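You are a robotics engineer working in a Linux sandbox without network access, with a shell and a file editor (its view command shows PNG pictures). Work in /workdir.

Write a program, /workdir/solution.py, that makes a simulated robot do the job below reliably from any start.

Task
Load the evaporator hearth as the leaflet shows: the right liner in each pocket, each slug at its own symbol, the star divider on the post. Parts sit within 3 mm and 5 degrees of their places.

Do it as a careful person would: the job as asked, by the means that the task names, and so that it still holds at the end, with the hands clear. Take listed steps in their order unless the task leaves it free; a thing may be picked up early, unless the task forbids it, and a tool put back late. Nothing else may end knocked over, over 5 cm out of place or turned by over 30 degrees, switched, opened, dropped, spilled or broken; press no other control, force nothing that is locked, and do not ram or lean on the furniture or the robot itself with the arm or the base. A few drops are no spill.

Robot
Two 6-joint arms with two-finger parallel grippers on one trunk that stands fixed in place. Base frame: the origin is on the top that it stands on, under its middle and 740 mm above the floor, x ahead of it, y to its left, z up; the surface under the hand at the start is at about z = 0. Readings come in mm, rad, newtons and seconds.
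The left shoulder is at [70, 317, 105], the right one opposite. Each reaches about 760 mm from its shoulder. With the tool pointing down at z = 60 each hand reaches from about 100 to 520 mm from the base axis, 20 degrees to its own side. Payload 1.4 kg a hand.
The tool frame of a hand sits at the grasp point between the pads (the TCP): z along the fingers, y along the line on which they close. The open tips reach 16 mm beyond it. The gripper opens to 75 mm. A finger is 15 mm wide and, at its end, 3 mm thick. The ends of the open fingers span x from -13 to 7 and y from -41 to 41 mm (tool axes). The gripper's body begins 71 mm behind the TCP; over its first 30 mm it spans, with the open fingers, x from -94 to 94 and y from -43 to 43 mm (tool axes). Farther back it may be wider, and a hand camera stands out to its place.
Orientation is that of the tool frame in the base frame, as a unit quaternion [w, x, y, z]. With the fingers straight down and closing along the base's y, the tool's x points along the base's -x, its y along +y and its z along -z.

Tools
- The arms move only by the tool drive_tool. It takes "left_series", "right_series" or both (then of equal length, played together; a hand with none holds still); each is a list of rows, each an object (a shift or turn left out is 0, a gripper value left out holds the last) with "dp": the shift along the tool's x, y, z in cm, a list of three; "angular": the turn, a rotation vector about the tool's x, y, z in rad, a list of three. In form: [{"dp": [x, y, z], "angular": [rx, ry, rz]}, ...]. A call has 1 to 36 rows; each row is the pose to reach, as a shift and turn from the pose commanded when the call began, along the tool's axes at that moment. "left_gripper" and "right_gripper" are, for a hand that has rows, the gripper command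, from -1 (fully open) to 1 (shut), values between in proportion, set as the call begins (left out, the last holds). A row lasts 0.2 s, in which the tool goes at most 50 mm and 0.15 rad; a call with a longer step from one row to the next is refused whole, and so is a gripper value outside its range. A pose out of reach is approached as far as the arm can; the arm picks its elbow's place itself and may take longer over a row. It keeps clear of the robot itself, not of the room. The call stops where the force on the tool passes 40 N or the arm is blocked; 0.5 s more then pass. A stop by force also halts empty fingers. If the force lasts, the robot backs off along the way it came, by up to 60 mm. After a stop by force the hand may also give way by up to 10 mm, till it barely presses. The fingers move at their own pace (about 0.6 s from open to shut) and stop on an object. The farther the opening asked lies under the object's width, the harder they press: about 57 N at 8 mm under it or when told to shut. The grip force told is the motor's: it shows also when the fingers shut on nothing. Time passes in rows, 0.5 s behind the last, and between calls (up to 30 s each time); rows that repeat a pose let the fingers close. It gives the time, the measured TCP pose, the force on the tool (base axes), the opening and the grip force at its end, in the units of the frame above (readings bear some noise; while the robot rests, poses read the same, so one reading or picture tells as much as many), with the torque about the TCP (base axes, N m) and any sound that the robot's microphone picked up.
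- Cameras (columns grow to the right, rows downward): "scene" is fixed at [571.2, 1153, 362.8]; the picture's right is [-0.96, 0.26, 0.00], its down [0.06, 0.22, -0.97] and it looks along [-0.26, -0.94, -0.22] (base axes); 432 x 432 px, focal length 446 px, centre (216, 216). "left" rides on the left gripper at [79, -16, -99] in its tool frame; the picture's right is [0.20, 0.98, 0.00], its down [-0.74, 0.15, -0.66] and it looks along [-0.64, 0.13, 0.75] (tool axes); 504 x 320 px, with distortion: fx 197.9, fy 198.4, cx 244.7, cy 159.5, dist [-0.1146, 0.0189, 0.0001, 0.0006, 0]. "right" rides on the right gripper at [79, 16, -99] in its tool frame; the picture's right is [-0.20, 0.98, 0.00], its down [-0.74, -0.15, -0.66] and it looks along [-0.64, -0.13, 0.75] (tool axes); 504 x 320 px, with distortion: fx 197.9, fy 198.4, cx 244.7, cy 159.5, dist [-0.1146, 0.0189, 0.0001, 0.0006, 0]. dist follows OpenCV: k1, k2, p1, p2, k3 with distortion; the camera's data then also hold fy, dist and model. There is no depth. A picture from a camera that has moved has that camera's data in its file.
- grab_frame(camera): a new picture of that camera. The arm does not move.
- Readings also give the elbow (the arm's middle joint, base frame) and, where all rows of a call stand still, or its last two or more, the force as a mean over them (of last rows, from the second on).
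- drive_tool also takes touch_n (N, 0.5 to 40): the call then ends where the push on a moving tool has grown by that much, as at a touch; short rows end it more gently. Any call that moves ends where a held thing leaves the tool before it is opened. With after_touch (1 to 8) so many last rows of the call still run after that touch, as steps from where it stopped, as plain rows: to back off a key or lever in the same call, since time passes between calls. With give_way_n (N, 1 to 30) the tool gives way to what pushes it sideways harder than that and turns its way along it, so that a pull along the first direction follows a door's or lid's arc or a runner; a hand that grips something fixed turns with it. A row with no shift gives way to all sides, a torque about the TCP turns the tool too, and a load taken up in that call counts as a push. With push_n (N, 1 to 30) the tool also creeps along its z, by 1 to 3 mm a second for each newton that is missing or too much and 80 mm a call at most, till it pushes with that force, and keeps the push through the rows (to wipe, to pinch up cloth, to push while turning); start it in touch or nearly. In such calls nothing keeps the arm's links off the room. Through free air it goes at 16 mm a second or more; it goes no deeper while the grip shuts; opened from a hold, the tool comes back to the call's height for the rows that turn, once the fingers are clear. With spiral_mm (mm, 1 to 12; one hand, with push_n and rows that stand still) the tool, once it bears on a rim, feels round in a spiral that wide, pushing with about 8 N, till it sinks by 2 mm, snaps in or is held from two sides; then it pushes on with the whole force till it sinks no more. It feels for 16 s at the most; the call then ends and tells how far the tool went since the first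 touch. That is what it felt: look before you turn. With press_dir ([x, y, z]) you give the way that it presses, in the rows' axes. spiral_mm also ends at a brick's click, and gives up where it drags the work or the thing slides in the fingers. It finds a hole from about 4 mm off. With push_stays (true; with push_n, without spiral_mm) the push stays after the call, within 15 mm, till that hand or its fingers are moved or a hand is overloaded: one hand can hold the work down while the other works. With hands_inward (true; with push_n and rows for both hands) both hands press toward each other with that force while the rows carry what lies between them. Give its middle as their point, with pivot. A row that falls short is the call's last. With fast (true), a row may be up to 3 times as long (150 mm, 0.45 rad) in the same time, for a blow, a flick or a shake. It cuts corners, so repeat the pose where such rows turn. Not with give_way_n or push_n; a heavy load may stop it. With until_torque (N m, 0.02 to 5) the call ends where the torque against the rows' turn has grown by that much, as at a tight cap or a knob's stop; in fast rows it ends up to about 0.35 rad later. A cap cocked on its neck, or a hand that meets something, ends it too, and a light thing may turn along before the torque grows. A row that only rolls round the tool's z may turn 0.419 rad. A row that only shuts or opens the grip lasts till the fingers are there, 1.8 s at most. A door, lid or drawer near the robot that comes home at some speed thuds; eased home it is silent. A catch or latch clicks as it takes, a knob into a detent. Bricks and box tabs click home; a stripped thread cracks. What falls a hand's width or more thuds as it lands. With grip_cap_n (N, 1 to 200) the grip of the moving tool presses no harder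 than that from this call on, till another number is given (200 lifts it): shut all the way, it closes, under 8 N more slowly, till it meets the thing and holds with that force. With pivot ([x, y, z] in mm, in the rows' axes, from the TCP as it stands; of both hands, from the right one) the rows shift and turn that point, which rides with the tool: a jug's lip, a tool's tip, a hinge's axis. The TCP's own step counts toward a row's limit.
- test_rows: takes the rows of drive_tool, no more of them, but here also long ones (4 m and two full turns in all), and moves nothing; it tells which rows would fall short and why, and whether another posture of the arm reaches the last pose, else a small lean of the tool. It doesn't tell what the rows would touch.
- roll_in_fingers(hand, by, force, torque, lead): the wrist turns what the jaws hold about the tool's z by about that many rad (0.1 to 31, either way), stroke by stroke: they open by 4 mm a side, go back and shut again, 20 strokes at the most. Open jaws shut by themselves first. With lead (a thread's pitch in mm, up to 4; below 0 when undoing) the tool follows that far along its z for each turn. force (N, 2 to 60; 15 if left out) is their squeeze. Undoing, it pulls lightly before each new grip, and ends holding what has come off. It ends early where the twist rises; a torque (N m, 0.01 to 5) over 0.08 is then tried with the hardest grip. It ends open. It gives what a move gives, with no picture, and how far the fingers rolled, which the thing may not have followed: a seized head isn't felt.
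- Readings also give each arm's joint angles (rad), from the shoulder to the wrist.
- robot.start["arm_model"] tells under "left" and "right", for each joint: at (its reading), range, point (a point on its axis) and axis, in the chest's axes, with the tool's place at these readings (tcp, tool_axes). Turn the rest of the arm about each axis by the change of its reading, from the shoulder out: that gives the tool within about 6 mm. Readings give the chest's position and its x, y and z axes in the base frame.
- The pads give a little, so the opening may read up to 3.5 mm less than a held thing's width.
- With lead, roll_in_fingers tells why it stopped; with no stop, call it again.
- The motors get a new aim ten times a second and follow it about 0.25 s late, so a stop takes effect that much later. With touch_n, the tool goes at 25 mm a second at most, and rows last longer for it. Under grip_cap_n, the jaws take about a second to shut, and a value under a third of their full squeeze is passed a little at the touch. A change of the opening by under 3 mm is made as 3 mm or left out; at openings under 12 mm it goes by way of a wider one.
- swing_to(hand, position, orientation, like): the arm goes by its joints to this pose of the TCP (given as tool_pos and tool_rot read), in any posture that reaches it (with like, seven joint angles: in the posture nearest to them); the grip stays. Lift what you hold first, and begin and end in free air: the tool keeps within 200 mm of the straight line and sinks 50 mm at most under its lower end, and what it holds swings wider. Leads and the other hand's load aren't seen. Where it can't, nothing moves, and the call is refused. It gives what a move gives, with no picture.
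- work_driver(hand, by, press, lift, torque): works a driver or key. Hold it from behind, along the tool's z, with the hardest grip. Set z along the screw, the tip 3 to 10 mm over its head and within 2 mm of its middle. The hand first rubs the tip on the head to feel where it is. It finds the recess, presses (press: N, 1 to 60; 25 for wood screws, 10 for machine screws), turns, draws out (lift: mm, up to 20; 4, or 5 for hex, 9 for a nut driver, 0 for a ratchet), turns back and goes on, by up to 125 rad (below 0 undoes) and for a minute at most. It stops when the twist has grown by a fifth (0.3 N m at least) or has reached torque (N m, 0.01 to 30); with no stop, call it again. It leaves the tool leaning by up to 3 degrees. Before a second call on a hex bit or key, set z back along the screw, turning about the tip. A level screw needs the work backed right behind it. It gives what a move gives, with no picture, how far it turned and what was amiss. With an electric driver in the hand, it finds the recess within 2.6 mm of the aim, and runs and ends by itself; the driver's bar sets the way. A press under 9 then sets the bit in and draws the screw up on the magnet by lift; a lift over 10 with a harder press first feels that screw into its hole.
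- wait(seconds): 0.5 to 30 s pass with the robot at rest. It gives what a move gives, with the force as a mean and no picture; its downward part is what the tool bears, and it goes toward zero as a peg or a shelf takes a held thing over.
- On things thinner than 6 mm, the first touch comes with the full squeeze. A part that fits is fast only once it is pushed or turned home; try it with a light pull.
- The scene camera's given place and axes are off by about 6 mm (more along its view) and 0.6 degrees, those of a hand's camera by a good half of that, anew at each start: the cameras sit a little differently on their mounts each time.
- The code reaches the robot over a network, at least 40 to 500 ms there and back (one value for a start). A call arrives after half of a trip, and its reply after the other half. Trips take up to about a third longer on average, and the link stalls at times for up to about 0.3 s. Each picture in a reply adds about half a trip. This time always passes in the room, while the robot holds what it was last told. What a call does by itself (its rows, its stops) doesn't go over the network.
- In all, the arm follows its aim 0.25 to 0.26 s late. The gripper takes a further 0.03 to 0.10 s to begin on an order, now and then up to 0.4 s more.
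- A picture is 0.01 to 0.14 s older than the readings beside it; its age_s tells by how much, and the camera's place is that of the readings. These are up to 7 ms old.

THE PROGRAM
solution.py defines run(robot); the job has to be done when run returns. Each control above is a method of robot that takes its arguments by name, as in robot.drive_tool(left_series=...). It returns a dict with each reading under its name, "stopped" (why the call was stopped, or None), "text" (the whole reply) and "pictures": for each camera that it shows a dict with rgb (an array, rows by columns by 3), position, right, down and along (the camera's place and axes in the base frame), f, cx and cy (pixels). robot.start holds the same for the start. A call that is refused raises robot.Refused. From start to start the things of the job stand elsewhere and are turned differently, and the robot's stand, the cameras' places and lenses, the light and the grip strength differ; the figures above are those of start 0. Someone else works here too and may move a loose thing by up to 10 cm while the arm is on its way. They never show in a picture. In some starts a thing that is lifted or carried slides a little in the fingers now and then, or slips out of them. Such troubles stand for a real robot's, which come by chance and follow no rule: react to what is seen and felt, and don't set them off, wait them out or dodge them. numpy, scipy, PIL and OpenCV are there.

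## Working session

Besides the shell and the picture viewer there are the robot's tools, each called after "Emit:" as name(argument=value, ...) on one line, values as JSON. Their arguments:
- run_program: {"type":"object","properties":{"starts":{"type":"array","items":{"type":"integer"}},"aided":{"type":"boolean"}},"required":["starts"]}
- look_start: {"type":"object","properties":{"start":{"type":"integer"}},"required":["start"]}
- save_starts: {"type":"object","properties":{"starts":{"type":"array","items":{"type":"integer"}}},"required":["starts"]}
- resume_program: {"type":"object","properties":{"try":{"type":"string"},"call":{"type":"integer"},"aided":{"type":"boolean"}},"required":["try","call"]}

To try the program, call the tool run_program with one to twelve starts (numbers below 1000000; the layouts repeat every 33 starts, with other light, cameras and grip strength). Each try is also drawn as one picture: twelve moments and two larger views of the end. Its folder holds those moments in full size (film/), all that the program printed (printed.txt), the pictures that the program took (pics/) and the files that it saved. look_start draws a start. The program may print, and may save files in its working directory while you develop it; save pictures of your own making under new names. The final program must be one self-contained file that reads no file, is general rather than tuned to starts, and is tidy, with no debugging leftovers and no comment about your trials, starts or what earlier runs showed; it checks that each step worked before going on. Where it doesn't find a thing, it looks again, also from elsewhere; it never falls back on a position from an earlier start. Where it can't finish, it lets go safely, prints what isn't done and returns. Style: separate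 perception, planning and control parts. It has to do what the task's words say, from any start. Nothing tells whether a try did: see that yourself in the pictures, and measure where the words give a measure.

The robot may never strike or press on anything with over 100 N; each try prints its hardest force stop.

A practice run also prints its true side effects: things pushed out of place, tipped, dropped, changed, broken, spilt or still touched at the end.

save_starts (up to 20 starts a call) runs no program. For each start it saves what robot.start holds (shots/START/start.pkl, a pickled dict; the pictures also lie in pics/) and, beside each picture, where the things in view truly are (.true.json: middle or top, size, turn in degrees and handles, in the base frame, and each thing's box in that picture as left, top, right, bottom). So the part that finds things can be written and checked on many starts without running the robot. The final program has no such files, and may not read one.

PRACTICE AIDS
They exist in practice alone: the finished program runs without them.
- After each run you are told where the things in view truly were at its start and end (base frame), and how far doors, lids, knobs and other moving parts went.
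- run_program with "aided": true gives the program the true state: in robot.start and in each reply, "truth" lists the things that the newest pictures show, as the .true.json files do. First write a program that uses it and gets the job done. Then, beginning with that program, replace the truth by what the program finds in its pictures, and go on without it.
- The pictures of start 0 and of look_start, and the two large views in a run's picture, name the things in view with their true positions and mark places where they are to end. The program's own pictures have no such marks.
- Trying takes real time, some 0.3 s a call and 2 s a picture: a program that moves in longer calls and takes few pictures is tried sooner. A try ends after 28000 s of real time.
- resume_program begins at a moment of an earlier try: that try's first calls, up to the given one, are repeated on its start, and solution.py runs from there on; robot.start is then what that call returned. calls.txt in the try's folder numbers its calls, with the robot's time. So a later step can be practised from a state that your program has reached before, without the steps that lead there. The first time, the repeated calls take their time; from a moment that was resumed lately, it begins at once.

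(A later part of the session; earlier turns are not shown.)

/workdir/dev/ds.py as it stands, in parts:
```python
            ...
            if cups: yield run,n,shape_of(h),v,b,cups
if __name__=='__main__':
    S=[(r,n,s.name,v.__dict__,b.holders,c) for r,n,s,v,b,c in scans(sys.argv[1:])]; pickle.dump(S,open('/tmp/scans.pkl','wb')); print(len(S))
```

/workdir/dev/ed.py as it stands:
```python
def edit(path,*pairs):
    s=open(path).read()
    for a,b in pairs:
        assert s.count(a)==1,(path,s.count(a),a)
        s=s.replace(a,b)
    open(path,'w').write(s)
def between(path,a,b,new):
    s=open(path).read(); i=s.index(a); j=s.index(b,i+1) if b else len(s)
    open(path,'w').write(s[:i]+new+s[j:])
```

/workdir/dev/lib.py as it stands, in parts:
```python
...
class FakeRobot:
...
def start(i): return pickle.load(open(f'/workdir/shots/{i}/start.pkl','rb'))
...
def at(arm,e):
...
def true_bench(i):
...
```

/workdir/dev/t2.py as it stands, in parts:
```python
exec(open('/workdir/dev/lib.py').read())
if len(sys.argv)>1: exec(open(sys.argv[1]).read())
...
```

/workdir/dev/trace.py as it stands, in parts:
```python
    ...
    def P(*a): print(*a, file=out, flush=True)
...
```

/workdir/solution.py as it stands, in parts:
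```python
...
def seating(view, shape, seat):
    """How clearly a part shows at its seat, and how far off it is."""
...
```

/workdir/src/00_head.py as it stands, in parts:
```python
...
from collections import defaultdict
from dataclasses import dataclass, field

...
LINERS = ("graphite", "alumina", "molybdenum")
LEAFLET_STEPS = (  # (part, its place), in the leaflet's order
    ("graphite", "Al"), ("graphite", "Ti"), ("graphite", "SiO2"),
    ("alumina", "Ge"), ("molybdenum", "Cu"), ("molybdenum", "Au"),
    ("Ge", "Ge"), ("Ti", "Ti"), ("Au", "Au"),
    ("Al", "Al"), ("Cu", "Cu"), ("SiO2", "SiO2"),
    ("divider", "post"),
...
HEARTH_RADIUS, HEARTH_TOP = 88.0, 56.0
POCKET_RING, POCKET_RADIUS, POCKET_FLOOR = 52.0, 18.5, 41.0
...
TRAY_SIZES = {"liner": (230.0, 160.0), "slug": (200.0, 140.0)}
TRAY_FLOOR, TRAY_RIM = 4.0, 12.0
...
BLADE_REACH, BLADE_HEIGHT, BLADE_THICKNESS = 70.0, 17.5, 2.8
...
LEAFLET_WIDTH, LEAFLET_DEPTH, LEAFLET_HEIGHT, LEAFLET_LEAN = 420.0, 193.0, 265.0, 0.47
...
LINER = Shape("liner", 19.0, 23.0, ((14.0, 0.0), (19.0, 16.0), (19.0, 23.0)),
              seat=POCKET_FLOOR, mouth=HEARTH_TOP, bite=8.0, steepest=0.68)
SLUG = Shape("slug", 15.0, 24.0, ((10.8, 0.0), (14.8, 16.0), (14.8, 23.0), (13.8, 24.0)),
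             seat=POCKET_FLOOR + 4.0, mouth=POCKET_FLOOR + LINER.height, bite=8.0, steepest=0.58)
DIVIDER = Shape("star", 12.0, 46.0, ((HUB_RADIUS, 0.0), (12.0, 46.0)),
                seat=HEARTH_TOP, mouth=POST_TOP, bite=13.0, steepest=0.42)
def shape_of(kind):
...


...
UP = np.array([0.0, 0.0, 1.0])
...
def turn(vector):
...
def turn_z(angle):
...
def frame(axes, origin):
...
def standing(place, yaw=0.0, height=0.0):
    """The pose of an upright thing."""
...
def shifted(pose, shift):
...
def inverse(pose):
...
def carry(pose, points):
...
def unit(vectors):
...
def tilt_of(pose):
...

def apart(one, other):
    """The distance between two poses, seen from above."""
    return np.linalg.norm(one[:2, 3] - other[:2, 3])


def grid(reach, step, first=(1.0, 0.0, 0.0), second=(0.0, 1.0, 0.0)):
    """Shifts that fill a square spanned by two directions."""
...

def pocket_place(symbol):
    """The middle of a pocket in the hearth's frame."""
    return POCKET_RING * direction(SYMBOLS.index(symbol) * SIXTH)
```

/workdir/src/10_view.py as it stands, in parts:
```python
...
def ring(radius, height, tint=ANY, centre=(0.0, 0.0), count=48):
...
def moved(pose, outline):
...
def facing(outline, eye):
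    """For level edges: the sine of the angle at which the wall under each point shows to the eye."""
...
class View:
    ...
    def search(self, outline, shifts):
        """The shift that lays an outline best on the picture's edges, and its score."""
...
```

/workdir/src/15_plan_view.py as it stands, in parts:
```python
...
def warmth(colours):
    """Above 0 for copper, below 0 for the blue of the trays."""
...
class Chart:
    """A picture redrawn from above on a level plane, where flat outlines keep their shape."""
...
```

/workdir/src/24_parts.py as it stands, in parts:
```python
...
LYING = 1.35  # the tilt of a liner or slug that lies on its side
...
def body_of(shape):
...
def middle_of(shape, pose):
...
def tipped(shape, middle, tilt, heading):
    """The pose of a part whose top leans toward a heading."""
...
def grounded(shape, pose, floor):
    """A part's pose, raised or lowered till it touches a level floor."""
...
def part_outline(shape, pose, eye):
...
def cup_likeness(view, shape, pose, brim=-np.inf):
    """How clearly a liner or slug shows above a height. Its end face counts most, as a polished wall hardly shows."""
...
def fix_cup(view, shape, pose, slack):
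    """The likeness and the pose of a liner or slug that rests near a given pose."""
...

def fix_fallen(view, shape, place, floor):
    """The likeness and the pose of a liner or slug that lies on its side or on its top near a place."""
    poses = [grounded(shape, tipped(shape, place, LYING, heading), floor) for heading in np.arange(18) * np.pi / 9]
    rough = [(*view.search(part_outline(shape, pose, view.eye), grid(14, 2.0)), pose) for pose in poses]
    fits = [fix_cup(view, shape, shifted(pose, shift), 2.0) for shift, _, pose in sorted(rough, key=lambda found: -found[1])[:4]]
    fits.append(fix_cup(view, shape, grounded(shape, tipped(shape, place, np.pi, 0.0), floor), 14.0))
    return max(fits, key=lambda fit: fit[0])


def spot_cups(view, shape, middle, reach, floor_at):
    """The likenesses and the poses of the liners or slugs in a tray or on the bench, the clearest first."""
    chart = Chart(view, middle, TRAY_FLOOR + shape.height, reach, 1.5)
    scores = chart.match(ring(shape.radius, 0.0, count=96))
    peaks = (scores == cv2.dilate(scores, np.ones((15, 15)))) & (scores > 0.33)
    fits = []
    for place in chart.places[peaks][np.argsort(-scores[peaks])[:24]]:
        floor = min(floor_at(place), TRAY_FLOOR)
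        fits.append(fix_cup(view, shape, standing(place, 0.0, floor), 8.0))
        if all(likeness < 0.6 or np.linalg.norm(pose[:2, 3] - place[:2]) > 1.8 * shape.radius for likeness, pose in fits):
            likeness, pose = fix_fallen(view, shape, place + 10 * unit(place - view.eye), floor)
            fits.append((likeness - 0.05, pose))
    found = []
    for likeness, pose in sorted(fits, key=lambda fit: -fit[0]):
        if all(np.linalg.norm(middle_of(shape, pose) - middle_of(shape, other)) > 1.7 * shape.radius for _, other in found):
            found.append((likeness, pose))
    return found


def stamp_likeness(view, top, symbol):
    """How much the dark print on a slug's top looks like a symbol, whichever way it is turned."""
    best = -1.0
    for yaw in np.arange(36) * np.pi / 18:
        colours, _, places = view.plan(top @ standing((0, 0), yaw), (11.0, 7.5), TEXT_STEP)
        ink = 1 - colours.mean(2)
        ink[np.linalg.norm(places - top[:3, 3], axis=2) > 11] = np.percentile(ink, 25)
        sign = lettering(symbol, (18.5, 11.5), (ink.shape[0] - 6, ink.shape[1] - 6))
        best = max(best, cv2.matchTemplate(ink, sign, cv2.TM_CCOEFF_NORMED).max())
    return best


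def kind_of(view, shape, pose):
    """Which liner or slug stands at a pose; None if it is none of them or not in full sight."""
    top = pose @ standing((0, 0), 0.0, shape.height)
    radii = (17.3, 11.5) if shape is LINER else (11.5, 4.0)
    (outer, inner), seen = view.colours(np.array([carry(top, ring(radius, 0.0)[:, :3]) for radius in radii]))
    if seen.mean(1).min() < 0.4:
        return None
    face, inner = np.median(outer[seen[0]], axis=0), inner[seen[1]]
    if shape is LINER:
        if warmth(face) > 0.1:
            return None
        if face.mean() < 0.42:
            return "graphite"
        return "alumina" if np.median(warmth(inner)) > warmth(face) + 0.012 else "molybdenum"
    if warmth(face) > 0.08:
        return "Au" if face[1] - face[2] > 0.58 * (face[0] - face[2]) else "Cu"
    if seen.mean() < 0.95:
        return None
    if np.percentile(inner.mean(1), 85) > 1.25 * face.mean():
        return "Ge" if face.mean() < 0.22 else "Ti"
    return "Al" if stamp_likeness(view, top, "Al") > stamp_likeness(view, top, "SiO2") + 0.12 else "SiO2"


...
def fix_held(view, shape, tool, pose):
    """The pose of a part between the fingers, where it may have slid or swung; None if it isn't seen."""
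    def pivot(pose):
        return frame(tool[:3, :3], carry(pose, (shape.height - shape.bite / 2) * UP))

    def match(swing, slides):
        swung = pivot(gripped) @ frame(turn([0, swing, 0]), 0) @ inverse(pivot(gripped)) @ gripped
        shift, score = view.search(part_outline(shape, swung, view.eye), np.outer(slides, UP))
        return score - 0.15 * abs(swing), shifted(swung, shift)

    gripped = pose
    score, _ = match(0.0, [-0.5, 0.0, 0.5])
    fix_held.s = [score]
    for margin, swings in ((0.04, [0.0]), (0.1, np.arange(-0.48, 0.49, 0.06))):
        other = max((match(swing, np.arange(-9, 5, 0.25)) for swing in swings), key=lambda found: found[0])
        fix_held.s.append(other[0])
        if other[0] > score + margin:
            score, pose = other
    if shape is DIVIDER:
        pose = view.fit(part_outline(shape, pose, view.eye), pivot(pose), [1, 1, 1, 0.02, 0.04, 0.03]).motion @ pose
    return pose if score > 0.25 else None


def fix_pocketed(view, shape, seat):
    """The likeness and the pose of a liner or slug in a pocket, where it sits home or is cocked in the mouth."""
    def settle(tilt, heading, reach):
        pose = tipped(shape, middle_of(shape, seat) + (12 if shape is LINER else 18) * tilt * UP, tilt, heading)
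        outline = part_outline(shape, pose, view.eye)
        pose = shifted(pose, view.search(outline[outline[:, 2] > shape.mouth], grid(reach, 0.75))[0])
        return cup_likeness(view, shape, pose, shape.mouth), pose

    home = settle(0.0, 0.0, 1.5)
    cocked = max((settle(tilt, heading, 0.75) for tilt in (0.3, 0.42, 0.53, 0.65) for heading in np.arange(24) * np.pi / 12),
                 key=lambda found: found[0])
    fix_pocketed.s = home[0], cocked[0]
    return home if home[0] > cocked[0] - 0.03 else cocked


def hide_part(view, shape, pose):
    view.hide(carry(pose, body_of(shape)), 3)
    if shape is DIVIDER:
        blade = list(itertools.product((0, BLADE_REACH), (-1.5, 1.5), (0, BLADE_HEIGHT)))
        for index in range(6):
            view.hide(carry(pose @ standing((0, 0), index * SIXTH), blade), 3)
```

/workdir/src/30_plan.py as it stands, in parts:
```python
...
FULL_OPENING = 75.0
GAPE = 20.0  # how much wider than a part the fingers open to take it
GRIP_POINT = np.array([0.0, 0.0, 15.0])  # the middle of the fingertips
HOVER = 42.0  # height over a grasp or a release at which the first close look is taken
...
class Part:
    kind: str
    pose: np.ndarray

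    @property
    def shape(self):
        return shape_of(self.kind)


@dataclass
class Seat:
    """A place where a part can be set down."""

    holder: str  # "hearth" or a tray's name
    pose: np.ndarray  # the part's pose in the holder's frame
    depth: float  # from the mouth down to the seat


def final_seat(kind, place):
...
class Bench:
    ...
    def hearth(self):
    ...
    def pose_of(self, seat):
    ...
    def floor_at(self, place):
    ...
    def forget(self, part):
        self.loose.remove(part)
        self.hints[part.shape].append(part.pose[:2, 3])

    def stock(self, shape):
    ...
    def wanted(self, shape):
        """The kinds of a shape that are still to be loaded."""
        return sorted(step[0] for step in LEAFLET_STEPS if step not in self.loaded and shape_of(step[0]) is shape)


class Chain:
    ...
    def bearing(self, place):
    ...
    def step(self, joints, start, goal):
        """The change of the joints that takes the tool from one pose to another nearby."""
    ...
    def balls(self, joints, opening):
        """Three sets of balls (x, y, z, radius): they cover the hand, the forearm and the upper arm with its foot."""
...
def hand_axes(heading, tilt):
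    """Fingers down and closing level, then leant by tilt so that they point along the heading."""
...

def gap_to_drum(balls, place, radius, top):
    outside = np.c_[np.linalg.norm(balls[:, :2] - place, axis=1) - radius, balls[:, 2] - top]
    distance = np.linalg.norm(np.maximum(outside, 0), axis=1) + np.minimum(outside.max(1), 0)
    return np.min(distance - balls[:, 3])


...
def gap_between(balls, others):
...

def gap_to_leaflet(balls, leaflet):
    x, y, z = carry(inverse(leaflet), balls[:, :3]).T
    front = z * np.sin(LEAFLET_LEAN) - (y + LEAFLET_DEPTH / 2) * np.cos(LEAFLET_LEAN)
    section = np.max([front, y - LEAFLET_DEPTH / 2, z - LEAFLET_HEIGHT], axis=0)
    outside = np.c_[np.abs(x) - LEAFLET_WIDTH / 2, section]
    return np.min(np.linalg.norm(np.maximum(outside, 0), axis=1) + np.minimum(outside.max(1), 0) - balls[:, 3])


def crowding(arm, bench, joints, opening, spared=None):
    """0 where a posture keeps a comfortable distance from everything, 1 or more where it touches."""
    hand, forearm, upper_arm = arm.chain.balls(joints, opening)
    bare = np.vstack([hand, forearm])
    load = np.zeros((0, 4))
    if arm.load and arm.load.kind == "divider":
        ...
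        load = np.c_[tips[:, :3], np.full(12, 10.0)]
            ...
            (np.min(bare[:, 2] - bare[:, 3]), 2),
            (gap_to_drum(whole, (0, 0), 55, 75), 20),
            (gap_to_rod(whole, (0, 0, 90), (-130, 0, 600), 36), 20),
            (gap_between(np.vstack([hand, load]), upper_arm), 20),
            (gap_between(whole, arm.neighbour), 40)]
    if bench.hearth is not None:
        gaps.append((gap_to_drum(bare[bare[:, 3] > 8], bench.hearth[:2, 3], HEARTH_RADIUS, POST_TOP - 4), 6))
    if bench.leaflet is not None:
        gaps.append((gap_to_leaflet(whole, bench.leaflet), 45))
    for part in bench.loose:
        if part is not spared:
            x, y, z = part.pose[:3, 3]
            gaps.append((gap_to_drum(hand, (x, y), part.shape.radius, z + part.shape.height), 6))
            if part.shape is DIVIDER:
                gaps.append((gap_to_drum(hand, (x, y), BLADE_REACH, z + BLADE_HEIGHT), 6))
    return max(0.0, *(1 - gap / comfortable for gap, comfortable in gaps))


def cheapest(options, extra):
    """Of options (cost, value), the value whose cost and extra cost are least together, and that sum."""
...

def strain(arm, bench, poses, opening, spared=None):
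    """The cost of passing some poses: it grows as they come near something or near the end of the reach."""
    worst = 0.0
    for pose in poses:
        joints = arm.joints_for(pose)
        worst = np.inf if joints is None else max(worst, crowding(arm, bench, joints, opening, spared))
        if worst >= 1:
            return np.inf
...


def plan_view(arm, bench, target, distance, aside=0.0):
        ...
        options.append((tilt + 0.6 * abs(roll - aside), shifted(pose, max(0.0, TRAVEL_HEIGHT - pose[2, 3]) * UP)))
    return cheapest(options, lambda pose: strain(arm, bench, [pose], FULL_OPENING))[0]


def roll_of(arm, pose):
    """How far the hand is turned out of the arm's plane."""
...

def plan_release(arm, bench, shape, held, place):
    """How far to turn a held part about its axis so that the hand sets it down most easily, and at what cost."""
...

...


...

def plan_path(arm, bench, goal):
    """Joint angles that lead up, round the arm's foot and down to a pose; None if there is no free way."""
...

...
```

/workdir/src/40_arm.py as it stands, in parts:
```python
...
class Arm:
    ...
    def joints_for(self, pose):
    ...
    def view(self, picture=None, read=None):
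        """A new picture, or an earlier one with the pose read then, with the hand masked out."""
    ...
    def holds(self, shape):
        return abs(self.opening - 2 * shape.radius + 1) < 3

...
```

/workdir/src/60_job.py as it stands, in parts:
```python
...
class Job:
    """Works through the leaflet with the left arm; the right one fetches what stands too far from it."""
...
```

```bash
cd /workdir && cat > /tmp/e.py <<'EOF'
import sys; sys.path.insert(0,'dev')
from ed import *
# ---------------- perception
between('src/24_parts.py','def fix_fallen(','def stamp_likeness','''def fix_fallen(view, shape, place, floor):
    """The likeness and the pose of a liner or slug that lies on its side or on its top near a place."""
    poses = [grounded(shape, tipped(shape, place, LYING, heading), floor) for heading in np.arange(18) * np.pi / 9]
    rough = [(*view.search(part_outline(shape, pose, view.eye), grid(14, 2.0)), pose) for pose in poses]
    fits = [fix_cup(view, shape, shifted(pose, shift), 2.0) for shift, _, pose in sorted(rough, key=lambda found: -found[1])[:4]]
    fits.append(fix_cup(view, shape, grounded(shape, tipped(shape, place, np.pi, 0.0), floor), 14.0))
    likeness, pose = best_of(fits)
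    return likeness - 0.05, pose


def spot_cups(view, shape, middle, reach, floor_at, fallen):
    """The poses of the liners or slugs that stand round a place, and of the fallen ones if asked; the clearest first."""
    chart = Chart(view, middle, floor_at(middle) + shape.height, reach + 25, 1.5)
    scores = chart.match(ring(shape.radius, 0.0, count=96)) * (np.linalg.norm(chart.places[..., :2] - middle, axis=2) < reach)
    peaks = (scores == cv2.dilate(scores, np.ones((15, 15)))) & (scores > 0.33)
    fits = []
    for place in chart.places[peaks][np.argsort(-scores[peaks])[:24]]:
        fits.append(fix_cup(view, shape, standing(place, 0.0, floor_at(place)), 8.0))
        if fallen and all(likeness < 0.6 or apart(pose, standing(place)) > 1.8 * shape.radius for likeness, pose in fits):
            fits.append(fix_fallen(view, shape, place + 10 * unit(place - view.eye), floor_at(place)))
    found = []
    for likeness, pose in sorted(fits, key=lambda fit: -fit[0]):
        distances = [np.linalg.norm(middle_of(shape, pose) - middle_of(shape, other)) for other in found]
        if likeness > (0.35 if upright(pose) else 0.26) and min(distances, default=np.inf) > 1.7 * shape.radius:
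            found.append(pose)
    return found


''')
edit('src/24_parts.py',('''        if warmth(face) > 0.1:
            return None
''','''        if warmth(face) > 0.25:
            return None
'''),('''    if seen.mean(1).min() < 0.4:
        return None
''','''    if seen.mean(1).min() < 0.4 or tilt_of(pose) > 1:
        return None
'''),('''    return "Al" if stamp''','''    if face.mean() < 0.3:
        return None
    return "Al" if stamp'''),
('''other = max((match(swing, np.arange(-9, 5, 0.25)) for swing in swings), key=lambda found: found[0])''','''other = best_of(match(swing, np.arange(-9, 5, 0.25)) for swing in swings)'''))
between('src/24_parts.py','def fix_pocketed(','def hide_part','''def seating(view, kind, seat):
    """How well a part shows at exactly the pose of its seat (0.9 at best)."""
    shape = shape_of(kind)
    outline = moved(seat, ring(15.2, 23.0)) if shape is SLUG else part_outline(shape, seat, view.eye)
    outline = outline[outline[:, 2] > (HEARTH_TOP + 2 if shape is LINER else SLUG.mouth)]
    if shape is LINER:
        mouth = ring(POCKET_RADIUS, HEARTH_TOP, centre=seat[:2, 3])
        outline = np.vstack([outline, mouth[facing(mouth, view.eye) > 0]])
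    fit = view.fit(outline, seat, [0.2, 0.2, 0.01, 1e-5, 1e-5, 0.01], (3, 2, 1.5, 1.5))
    score = (fit.quality + view.search(moved(fit.motion, outline), grid(1.0, 0.5))[1]) / 2
    return score / 2 if shape is SLUG and kind_of(view, shape, seat) != kind else score


def find_astray(views, kind, seats):
    """From several views in the hearth's frame: the pose of a liner or slug in one of some seats, cocked or on top."""
    shape = shape_of(kind)
    poses = [*seats, *spot_cups(views[-1], shape, np.zeros(2), HEARTH_RADIUS, lambda _: shape.mouth, True)]
    for seat, tilt, heading in itertools.product(seats, (0.35, 0.52, 0.65), np.arange(20) * np.pi / 10):
        poses.append(tipped(shape, middle_of(shape, seat) + (12 if shape is LINER else 18) * tilt * UP, tilt, heading))
    fits = [(np.mean([cup_likeness(view, shape, pose, shape.mouth) for view in views]), pose) for pose in poses]
    for likeness, pose in sorted(fits, key=lambda fit: -fit[0])[:60]:
        if likeness > 0.25 and (tilt_of(pose) > 1 or any(kind_of(view, shape, pose) == kind for view in views)):
            P("    astray", round(likeness, 2), middle_of(shape, pose), round(tilt_of(pose), 2))
            return pose
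    return None


''')
edit('src/00_head.py',('''def apart(one''','''def upright(pose):
    return tilt_of(pose) < 0.2


def apart(one'''),('''def pocket_place''','''def best_of(scored):
    """Of tuples that begin with a score, the one with the highest."""
    return max(scored, key=lambda entry: entry[0])


def pocket_place'''))
# ---------------- planning
edit('src/30_plan.py',('''    @property
    def shape(self):
        return shape_of(self.kind)
''','''    @property
    def shape(self):
        return shape_of(self.kind)

    @property
    def place(self):
        return middle_of(self.shape, self.pose)[:2]

    @property
    def drum(self):
        """An upright drum (x, y, radius, top) that holds its body."""
        return (*self.place, self.shape.radius + 3 * np.sin(tilt_of(self.pose)), carry(self.pose, body_of(self.shape))[:, 2].max())
'''),
('''        self.hints[part.shape].append(part.pose[:2, 3])
''','''        self.hints[part.shape].append(part.place)

    def pending(self):
        return [step for step in LEAFLET_STEPS if step not in self.loaded]

    def on_top(self):
        """The steps done whose parts aren't covered by others."""
        return [(kind, place) for kind, place in self.loaded if kind not in LINERS or (place, place) not in self.loaded]
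'''),
('''sorted(step[0] for step in LEAFLET_STEPS if step not in self.loaded and shape_of(step[0]) is shape)''','''sorted(kind for kind, _ in self.pending() if shape_of(kind) is shape)'''),
('''    front = z * np.sin(LEAFLET_LEAN) - (y + LEAFLET_DEPTH / 2) * np.cos(LEAFLET_LEAN)''','''    front = z * np.sin(LEAFLET_LEAN) - (y + LEAFLET_DEPTH / 2 + 10) * np.cos(LEAFLET_LEAN)'''),
('''def gap_to_leaflet(balls, leaflet):
''','''def gap_to_leaflet(balls, leaflet):
    """The stand is taken a little larger than it is, as its pose is known only roughly."""
'''),
('np.abs(x) - LEAFLET_WIDTH / 2, section]','np.abs(x) - LEAFLET_WIDTH / 2 - 25, section]'),
('(gap_to_leaflet(whole, bench.leaflet), 45)','(gap_to_leaflet(whole, bench.leaflet), 35)'),
('(gap_between(np.vstack([hand, load]), upper_arm), 20)','(gap_between(np.vstack([hand, load]), upper_arm) - 6, 16)'),
('''            x, y, z = part.pose[:3, 3]
            gaps.append((gap_to_drum(hand, (x, y), part.shape.radius, z + part.shape.height), 6))
            if part.shape is DIVIDER:
                gaps.append((gap_to_drum(hand, (x, y), BLADE_REACH, z + BLADE_HEIGHT), 6))
''','''            gaps.append((gap_to_drum(hand, *part.drum), 6))
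            if part.shape is DIVIDER:
                gaps.append((gap_to_drum(hand, *part.place, BLADE_REACH, part.pose[2, 3] + BLADE_HEIGHT), 6))
'''),
('''def gap_to_drum(balls, place, radius, top):
    outside = np.c_[np.linalg.norm(balls[:, :2] - place, axis=1)''','''def gap_to_drum(balls, x, y, radius, top):
    outside = np.c_[np.linalg.norm(balls[:, :2] - (x, y), axis=1)'''),
('gap_to_drum(whole, (0, 0), 55, 75)','gap_to_drum(whole, 0, 0, 55, 75)'),('8], bench.hearth[:2, 3], HEARTH','8], *bench.hearth[:2, 3], HEARTH'))
between('src/30_plan.py','def plan_release(','def plan_path','''def plan_release(arm, bench, shape, held, seat):
    """The pose in its seat's frame in which a held part is set down most easily (or None), and its cost.

    In a tray, a liner or slug may be let go aslant where the hand can't turn it upright.
    """
    count = 6 if shape is DIVIDER else 24
    lean = np.arctan2(held[0, 2], -held[2, 2])
    slants = [0.0] if shape is DIVIDER or seat.holder == "hearth" else np.sign(lean) * np.arange(0, abs(lean) + 0.01, 0.12)
    options = []
    for yaw, slant in itertools.product(np.arange(count) * 2 * np.pi / count, slants):
        axes = turn_z(yaw) @ turn(slant * held[1, :3])
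        pose = grounded(shape, frame(axes, -shape.height / 2 * axes[:, 2]), 0.0)
        tool = bench.pose_of(seat) @ pose @ inverse(held)
        if tool[2, 2] < -0.55 and abs(roll_of(arm, tool)) < 2.1:
            options.append((0.3 * abs(roll_of(arm, tool)) + 4 * abs(slant), (pose, tool)))
    choice, cost = cheapest(options, lambda option: strain(arm, bench, option[1], 2 * shape.radius + 8))
    return choice and choice[0], cost


def plan_grasp(arm, bench, part, seat):
    """The tool's pose in the part's frame that serves best to pick it and to seat it (or None), and its cost."""
    shape = part.shape
    others = replace(bench, loose=[other for other in bench.loose if other is not part])
    floor = shape.mouth if bench.outside("hearth", part.place) < 0 else bench.floor_at(part.place)
    options = []
    for tilt, roll in itertools.product(np.arange(-0.45, shape.steepest if seat.holder == "hearth" else 1.0, 0.05), np.arange(-1.8, 1.9, 0.3)):
        axes = hand_axes(arm.chain.bearing(part.place) + roll, tilt)
        tips = carry(part.pose, (shape.height - shape.bite + 4) * UP) - 4 * UP
        tips[2] = max(tips[2], floor + 3 + 7 * abs(tilt))
        if abs(axes[:, 1] @ part.pose[:3, 2]) < 0.17:
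            options.append((1.5 * abs(tilt - 0.1) + 0.3 * abs(roll), frame(axes, tips - axes @ GRIP_POINT)))
    release_costs = {}

    def extra(pose):
        cost = strain(arm, others, pose, 2 * shape.radius + GAPE)
        held = inverse(pose) @ part.pose
        lean = round(np.arctan2(held[0, 2], held[2, 2]), 2)
        if cost < np.inf and lean not in release_costs:
            release_costs[lean] = plan_release(arm, others, shape, held, seat)[1]
        return cost + release_costs.get(lean, 0.0)

    pose, cost = cheapest(options, extra)
    return None if pose is None else inverse(part.pose) @ pose, cost


def plan_rests(arm, bench, part):
    """For each tray, a free spot for a part at an easy distance from an arm."""
    radius = BLADE_REACH if part.shape is DIVIDER else part.shape.radius + GAPE
    rests = []
    for tray in filter(bench.holders.__contains__, TRAY_SIZES):
        options = []
        for spot in grid(80, 10):
            seat = Seat(tray, standing(spot, 0.0, TRAY_FLOOR), TRAY_RIM - TRAY_FLOOR)
            place = bench.pose_of(seat)[:2, 3]
            room = min((np.linalg.norm(place - other.place) - other.shape.radius for other in bench.loose if other is not part), default=100)
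            if room > radius and bench.outside(tray, place) < 1 - radius:
                options.append((min(room, 100) - np.linalg.norm(spot) - 0.8 * abs(np.linalg.norm(place - arm.chain.foot) - 300), seat))
        rests += [best_of(options)[1]] if options else []
    return rests


''')
edit('src/30_plan.py',('''def strain(arm, bench, poses, opening, spared=None):
    """The cost of passing some poses: it grows as they come near something or near the end of the reach."""
    worst = 0.0
    for pose in poses:
        joints = arm.joints_for(pose)
        worst = np.inf if joints is None else max(worst, crowding(arm, bench, joints, opening, spared))
''','''def strain(arm, bench, pose, opening, heights=(0.0, HOVER)):
    """The cost of being at a pose and over it: it grows near other things and near the end of the reach."""
    worst = 0.0
    for height in heights:
        joints = arm.joints_for(shifted(pose, height * UP))
        worst = np.inf if joints is None else max(worst, crowding(arm, bench, joints, opening))
'''),('strain(arm, bench, [pose], FULL_OPENING)','strain(arm, bench, pose, FULL_OPENING, (0.0,))'),
('def crowding(arm, bench, joints, opening, spared=None):','def crowding(arm, bench, joints, opening):'),
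('''        if part is not spared:
            gaps.append((gap_to_drum(hand, *part.drum), 6))
            if part.shape is DIVIDER:
                gaps.append(''','''        gaps.append((gap_to_drum(hand, *part.drum), 6))
        if part.shape is DIVIDER:
            gaps.append('''))
edit('src/00_head.py',('import dataclass, field','import dataclass, field, replace'))
edit('src/40_arm.py',('return abs(self.opening - 2 * shape.radius + 1) < 3','return -5 < self.opening - 2 * shape.radius < 2'))
EOF
python3 /tmp/e.py
cat > dev/p1.py <<'EOF'
exec(open('/workdir/dev/lib.py').read())
def desc(A,b,part,seat):
    t=time.time(); g,cost=plan_grasp(A,b,part,seat)
    if g is None: return None,'None %.0fs'%(time.time()-t)
    pose=part.pose@g; o=replace(b,loose=[p for p in b.loose if p is not part]); c=max(crowding(A,o,A.joints_for(p),2*part.shape.radius+GAPE) for p in (pose,shifted(pose,HOVER*UP)))
    rel,rc=plan_release(A,o,part.shape,inverse(g),seat)
    up=shifted(pose,30*UP); at(A,dict(read=up,opening=2*part.shape.radius,joints=A.joints_for(up))); A.load=Part(part.kind,inverse(g))
    path=plan_path(A,o,shifted(b.pose_of(seat)@rel@g,HOVER*UP)); A.load=None
    return (c,rc if path else 9,np.degrees(np.arctan2(-pose[2,0],-pose[2,2]))),'t%.0f r%.0f c%.2f rc%.1f'%(np.degrees(np.arctan2(-pose[2,0],-pose[2,2])),np.degrees(roll_of(A,pose)),c,rc)+(' %.0fs'%(time.time()-t) if time.time()-t>4 else '')+('' if path else ' NOPATH')+(' slant%.0f'%np.degrees(tilt_of(rel)) if tilt_of(rel)>.01 else '')
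def one(i):
    b=true_bench(i); J=Job(FakeRobot(start(i))); out=[]
    for kind,place in LEAFLET_STEPS:
        ps=[p for p in b.loose if p.kind==kind]
        if not ps: continue
        part=min(ps,key=lambda p:np.linalg.norm(p.pose[:2,3]-J.left.arm.chain.foot))
        r,s=desc(J.left.arm,b,part,final_seat(kind,place))
        if r is None:
            for seat in plan_rests(J.left.arm,b,part): s+=f' {seat.holder} R '+desc(J.right.arm,b,part,seat)[1]+' L '+desc(J.left.arm,b,part,seat)[1]
        if r is None or r[0]>.5 or r[1]>.9: out.append(f'{kind[:4]}>{place} {s}')
        b.loose.remove(part)
    return f'{i} '+' | '.join(out) if out else None
if __name__=='__main__':
    import multiprocessing as mp
    with mp.Pool(2) as p: print(*filter(None,p.map(one,[int(a) for a in sys.argv[1:]],1)),sep='\n')
EOF
time OMP_NUM_THREADS=1 python3 dev/p1.py $(seq 0 32)
```

```text
0 divi>post None 2s liner R None 2s L t26 r0 c0.00 rc0.0 5s slug R t6 r0 c0.00 rc0.1 L t26 r0 c0.00 rc0.3
6 divi>post None 2s liner R None 3s L t29 r0 c0.00 rc0.1 slug R t6 r0 c0.00 rc0.1 L t29 r0 c0.00 rc0.1
8 divi>post None 1s liner R None 2s L t37 r17 c0.17 rc0.1 5s slug R t23 r18 c0.00 rc0.1 L t34 r0 c0.43 rc0.2
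10 divi>post None 2s liner R None 2s L t29 r0 c0.00 rc0.0 4s
11 divi>post None 0s liner R None 2s L t43 r0 c0.00 rc0.1 slug R t14 r0 c0.04 rc0.1 L t43 r0 c0.00 rc0.1
12 divi>post None 0s liner R None 2s L t40 r17 c0.00 rc0.1 NOPATH slug R t26 r0 c0.00 rc0.1 L t40 r17 c0.00 rc0.0
17 divi>post None 1s liner R None 3s L t37 r0 c0.00 rc0.1 4s slug R t17 r0 c0.00 rc0.0 L t37 r0 c0.00 rc0.1
18 divi>post None 1s liner R None 2s L t34 r0 c0.00 rc0.1 slug R t17 r0 c0.00 rc0.1 L t34 r0 c0.00 rc0.1
21 divi>post None 2s liner R None 2s L t34 r0 c0.00 rc0.1 slug R t14 r0 c0.00 rc0.1 L t34 r0 c0.00 rc0.0
25 Cu>Cu t3 r52 c0.79 rc0.0
26 divi>post None 0s liner R None 3s L t52 r17 c0.35 rc0.1 NOPATH slug R t-9 r-51 c0.00 rc0.1 4s L t49 r17 c0.49 rc3.4
30 divi>post None 2s liner R None 3s L t26 r0 c0.05 rc0.1 7s slug R t11 r0 c0.00 rc0.1 L t26 r0 c0.05 rc0.0
real	2m4.340s
user	3m55.419s
sys	0m0.191s
```

```bash
cd /workdir && ls -la src dev && wc -l src/*.py
```

```text
dev:
total 188
drwxr-xr-x 2 agent agent  4096 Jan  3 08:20 .
drwxr-xr-x 9 agent agent  4096 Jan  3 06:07 ..
-rw-r--r-- 1 agent agent  4287 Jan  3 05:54 base.py
-rw-r--r-- 1 agent agent   714 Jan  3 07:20 bias.py
-rw-r--r-- 1 agent agent  6557 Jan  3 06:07 core.py
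-rw-r--r-- 1 agent agent  1368 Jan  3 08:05 ds.py
-rw-r--r-- 1 agent agent  1378 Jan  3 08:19 ds2.py
-rw-r--r-- 1 agent agent  1173 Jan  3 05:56 e1.py
-rw-r--r-- 1 agent agent  2580 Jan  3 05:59 e2.py
-rw-r--r-- 1 agent agent   996 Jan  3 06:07 e3.py
-rw-r--r-- 1 agent agent  2829 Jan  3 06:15 e4.py
-rw-r--r-- 1 agent agent  1306 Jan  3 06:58 e5.py
-rw-r--r-- 1 agent agent  2609 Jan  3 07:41 e6.py
-rw-r--r-- 1 agent agent   313 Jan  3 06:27 ed.py
-rw-r--r-- 1 agent agent  1121 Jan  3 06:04 f1.py
-rw-r--r-- 1 agent agent  3652 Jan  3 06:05 f2.py
-rw-r--r-- 1 agent agent   990 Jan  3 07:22 fr.py
-rw-r--r-- 1 agent agent  1436 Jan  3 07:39 h.py
-rw-r--r-- 1 agent agent  1939 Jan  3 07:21 hb.py
-rw-r--r-- 1 agent agent 36933 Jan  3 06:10 kin.pkl
-rw-r--r-- 1 agent agent  4376 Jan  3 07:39 lib.py
-rw-r--r-- 1 agent agent  1036 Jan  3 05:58 m1.py
-rw-r--r-- 1 agent agent  4089 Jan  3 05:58 m2.py
-rw-r--r-- 1 agent agent  2869 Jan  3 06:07 m3.py
-rw-r--r-- 1 agent agent  2155 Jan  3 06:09 m4.py
-rw-r--r-- 1 agent agent   882 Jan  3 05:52 mont.py
-rwxr-xr-x 1 agent agent   277 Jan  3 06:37 o.sh
-rw-r--r-- 1 agent agent  1781 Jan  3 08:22 p1.py
-rw-r--r-- 1 agent agent   648 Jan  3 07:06 s.py
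-rw-r--r-- 1 agent agent  1418 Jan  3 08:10 t1.py
-rw-r--r-- 1 agent agent   949 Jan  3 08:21 t2.py
-rw-r--r-- 1 agent agent  4407 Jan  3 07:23 trace.py
-rw-r--r-- 1 agent agent   596 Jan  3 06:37 v.py
-rw-r--r-- 1 agent agent   227 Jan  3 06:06 z.py

src:
total 120
drwxr-xr-x 2 agent agent  4096 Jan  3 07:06 .
drwxr-xr-x 9 agent agent  4096 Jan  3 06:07 ..
-rw-r--r-- 1 agent agent  5047 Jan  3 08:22 00_head.py
-rw-r--r-- 1 agent agent 11178 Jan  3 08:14 10_view.py
-rw-r--r-- 1 agent agent  4960 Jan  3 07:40 15_plan_view.py
-rw-r--r-- 1 agent agent  3773 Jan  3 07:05 20_hearth.py
-rw-r--r-- 1 agent agent  4637 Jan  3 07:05 22_around.py
-rw-r--r-- 1 agent agent 12413 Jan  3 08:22 24_parts.py
-rw-r--r-- 1 agent agent 17834 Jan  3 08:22 30_plan.py
-rw-r--r-- 1 agent agent 10711 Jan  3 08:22 40_arm.py
-rw-r--r-- 1 agent agent  8240 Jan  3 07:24 50_scout.py
-rw-r--r-- 1 agent agent  9632 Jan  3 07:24 60_job.py
  161 src/00_head.py
  209 src/10_view.py
  103 src/15_plan_view.py
   68 src/20_hearth.py
   84 src/22_around.py
  240 src/24_parts.py
  372 src/30_plan.py
  208 src/40_arm.py
  160 src/50_scout.py
  217 src/60_job.py
 1822 total
```

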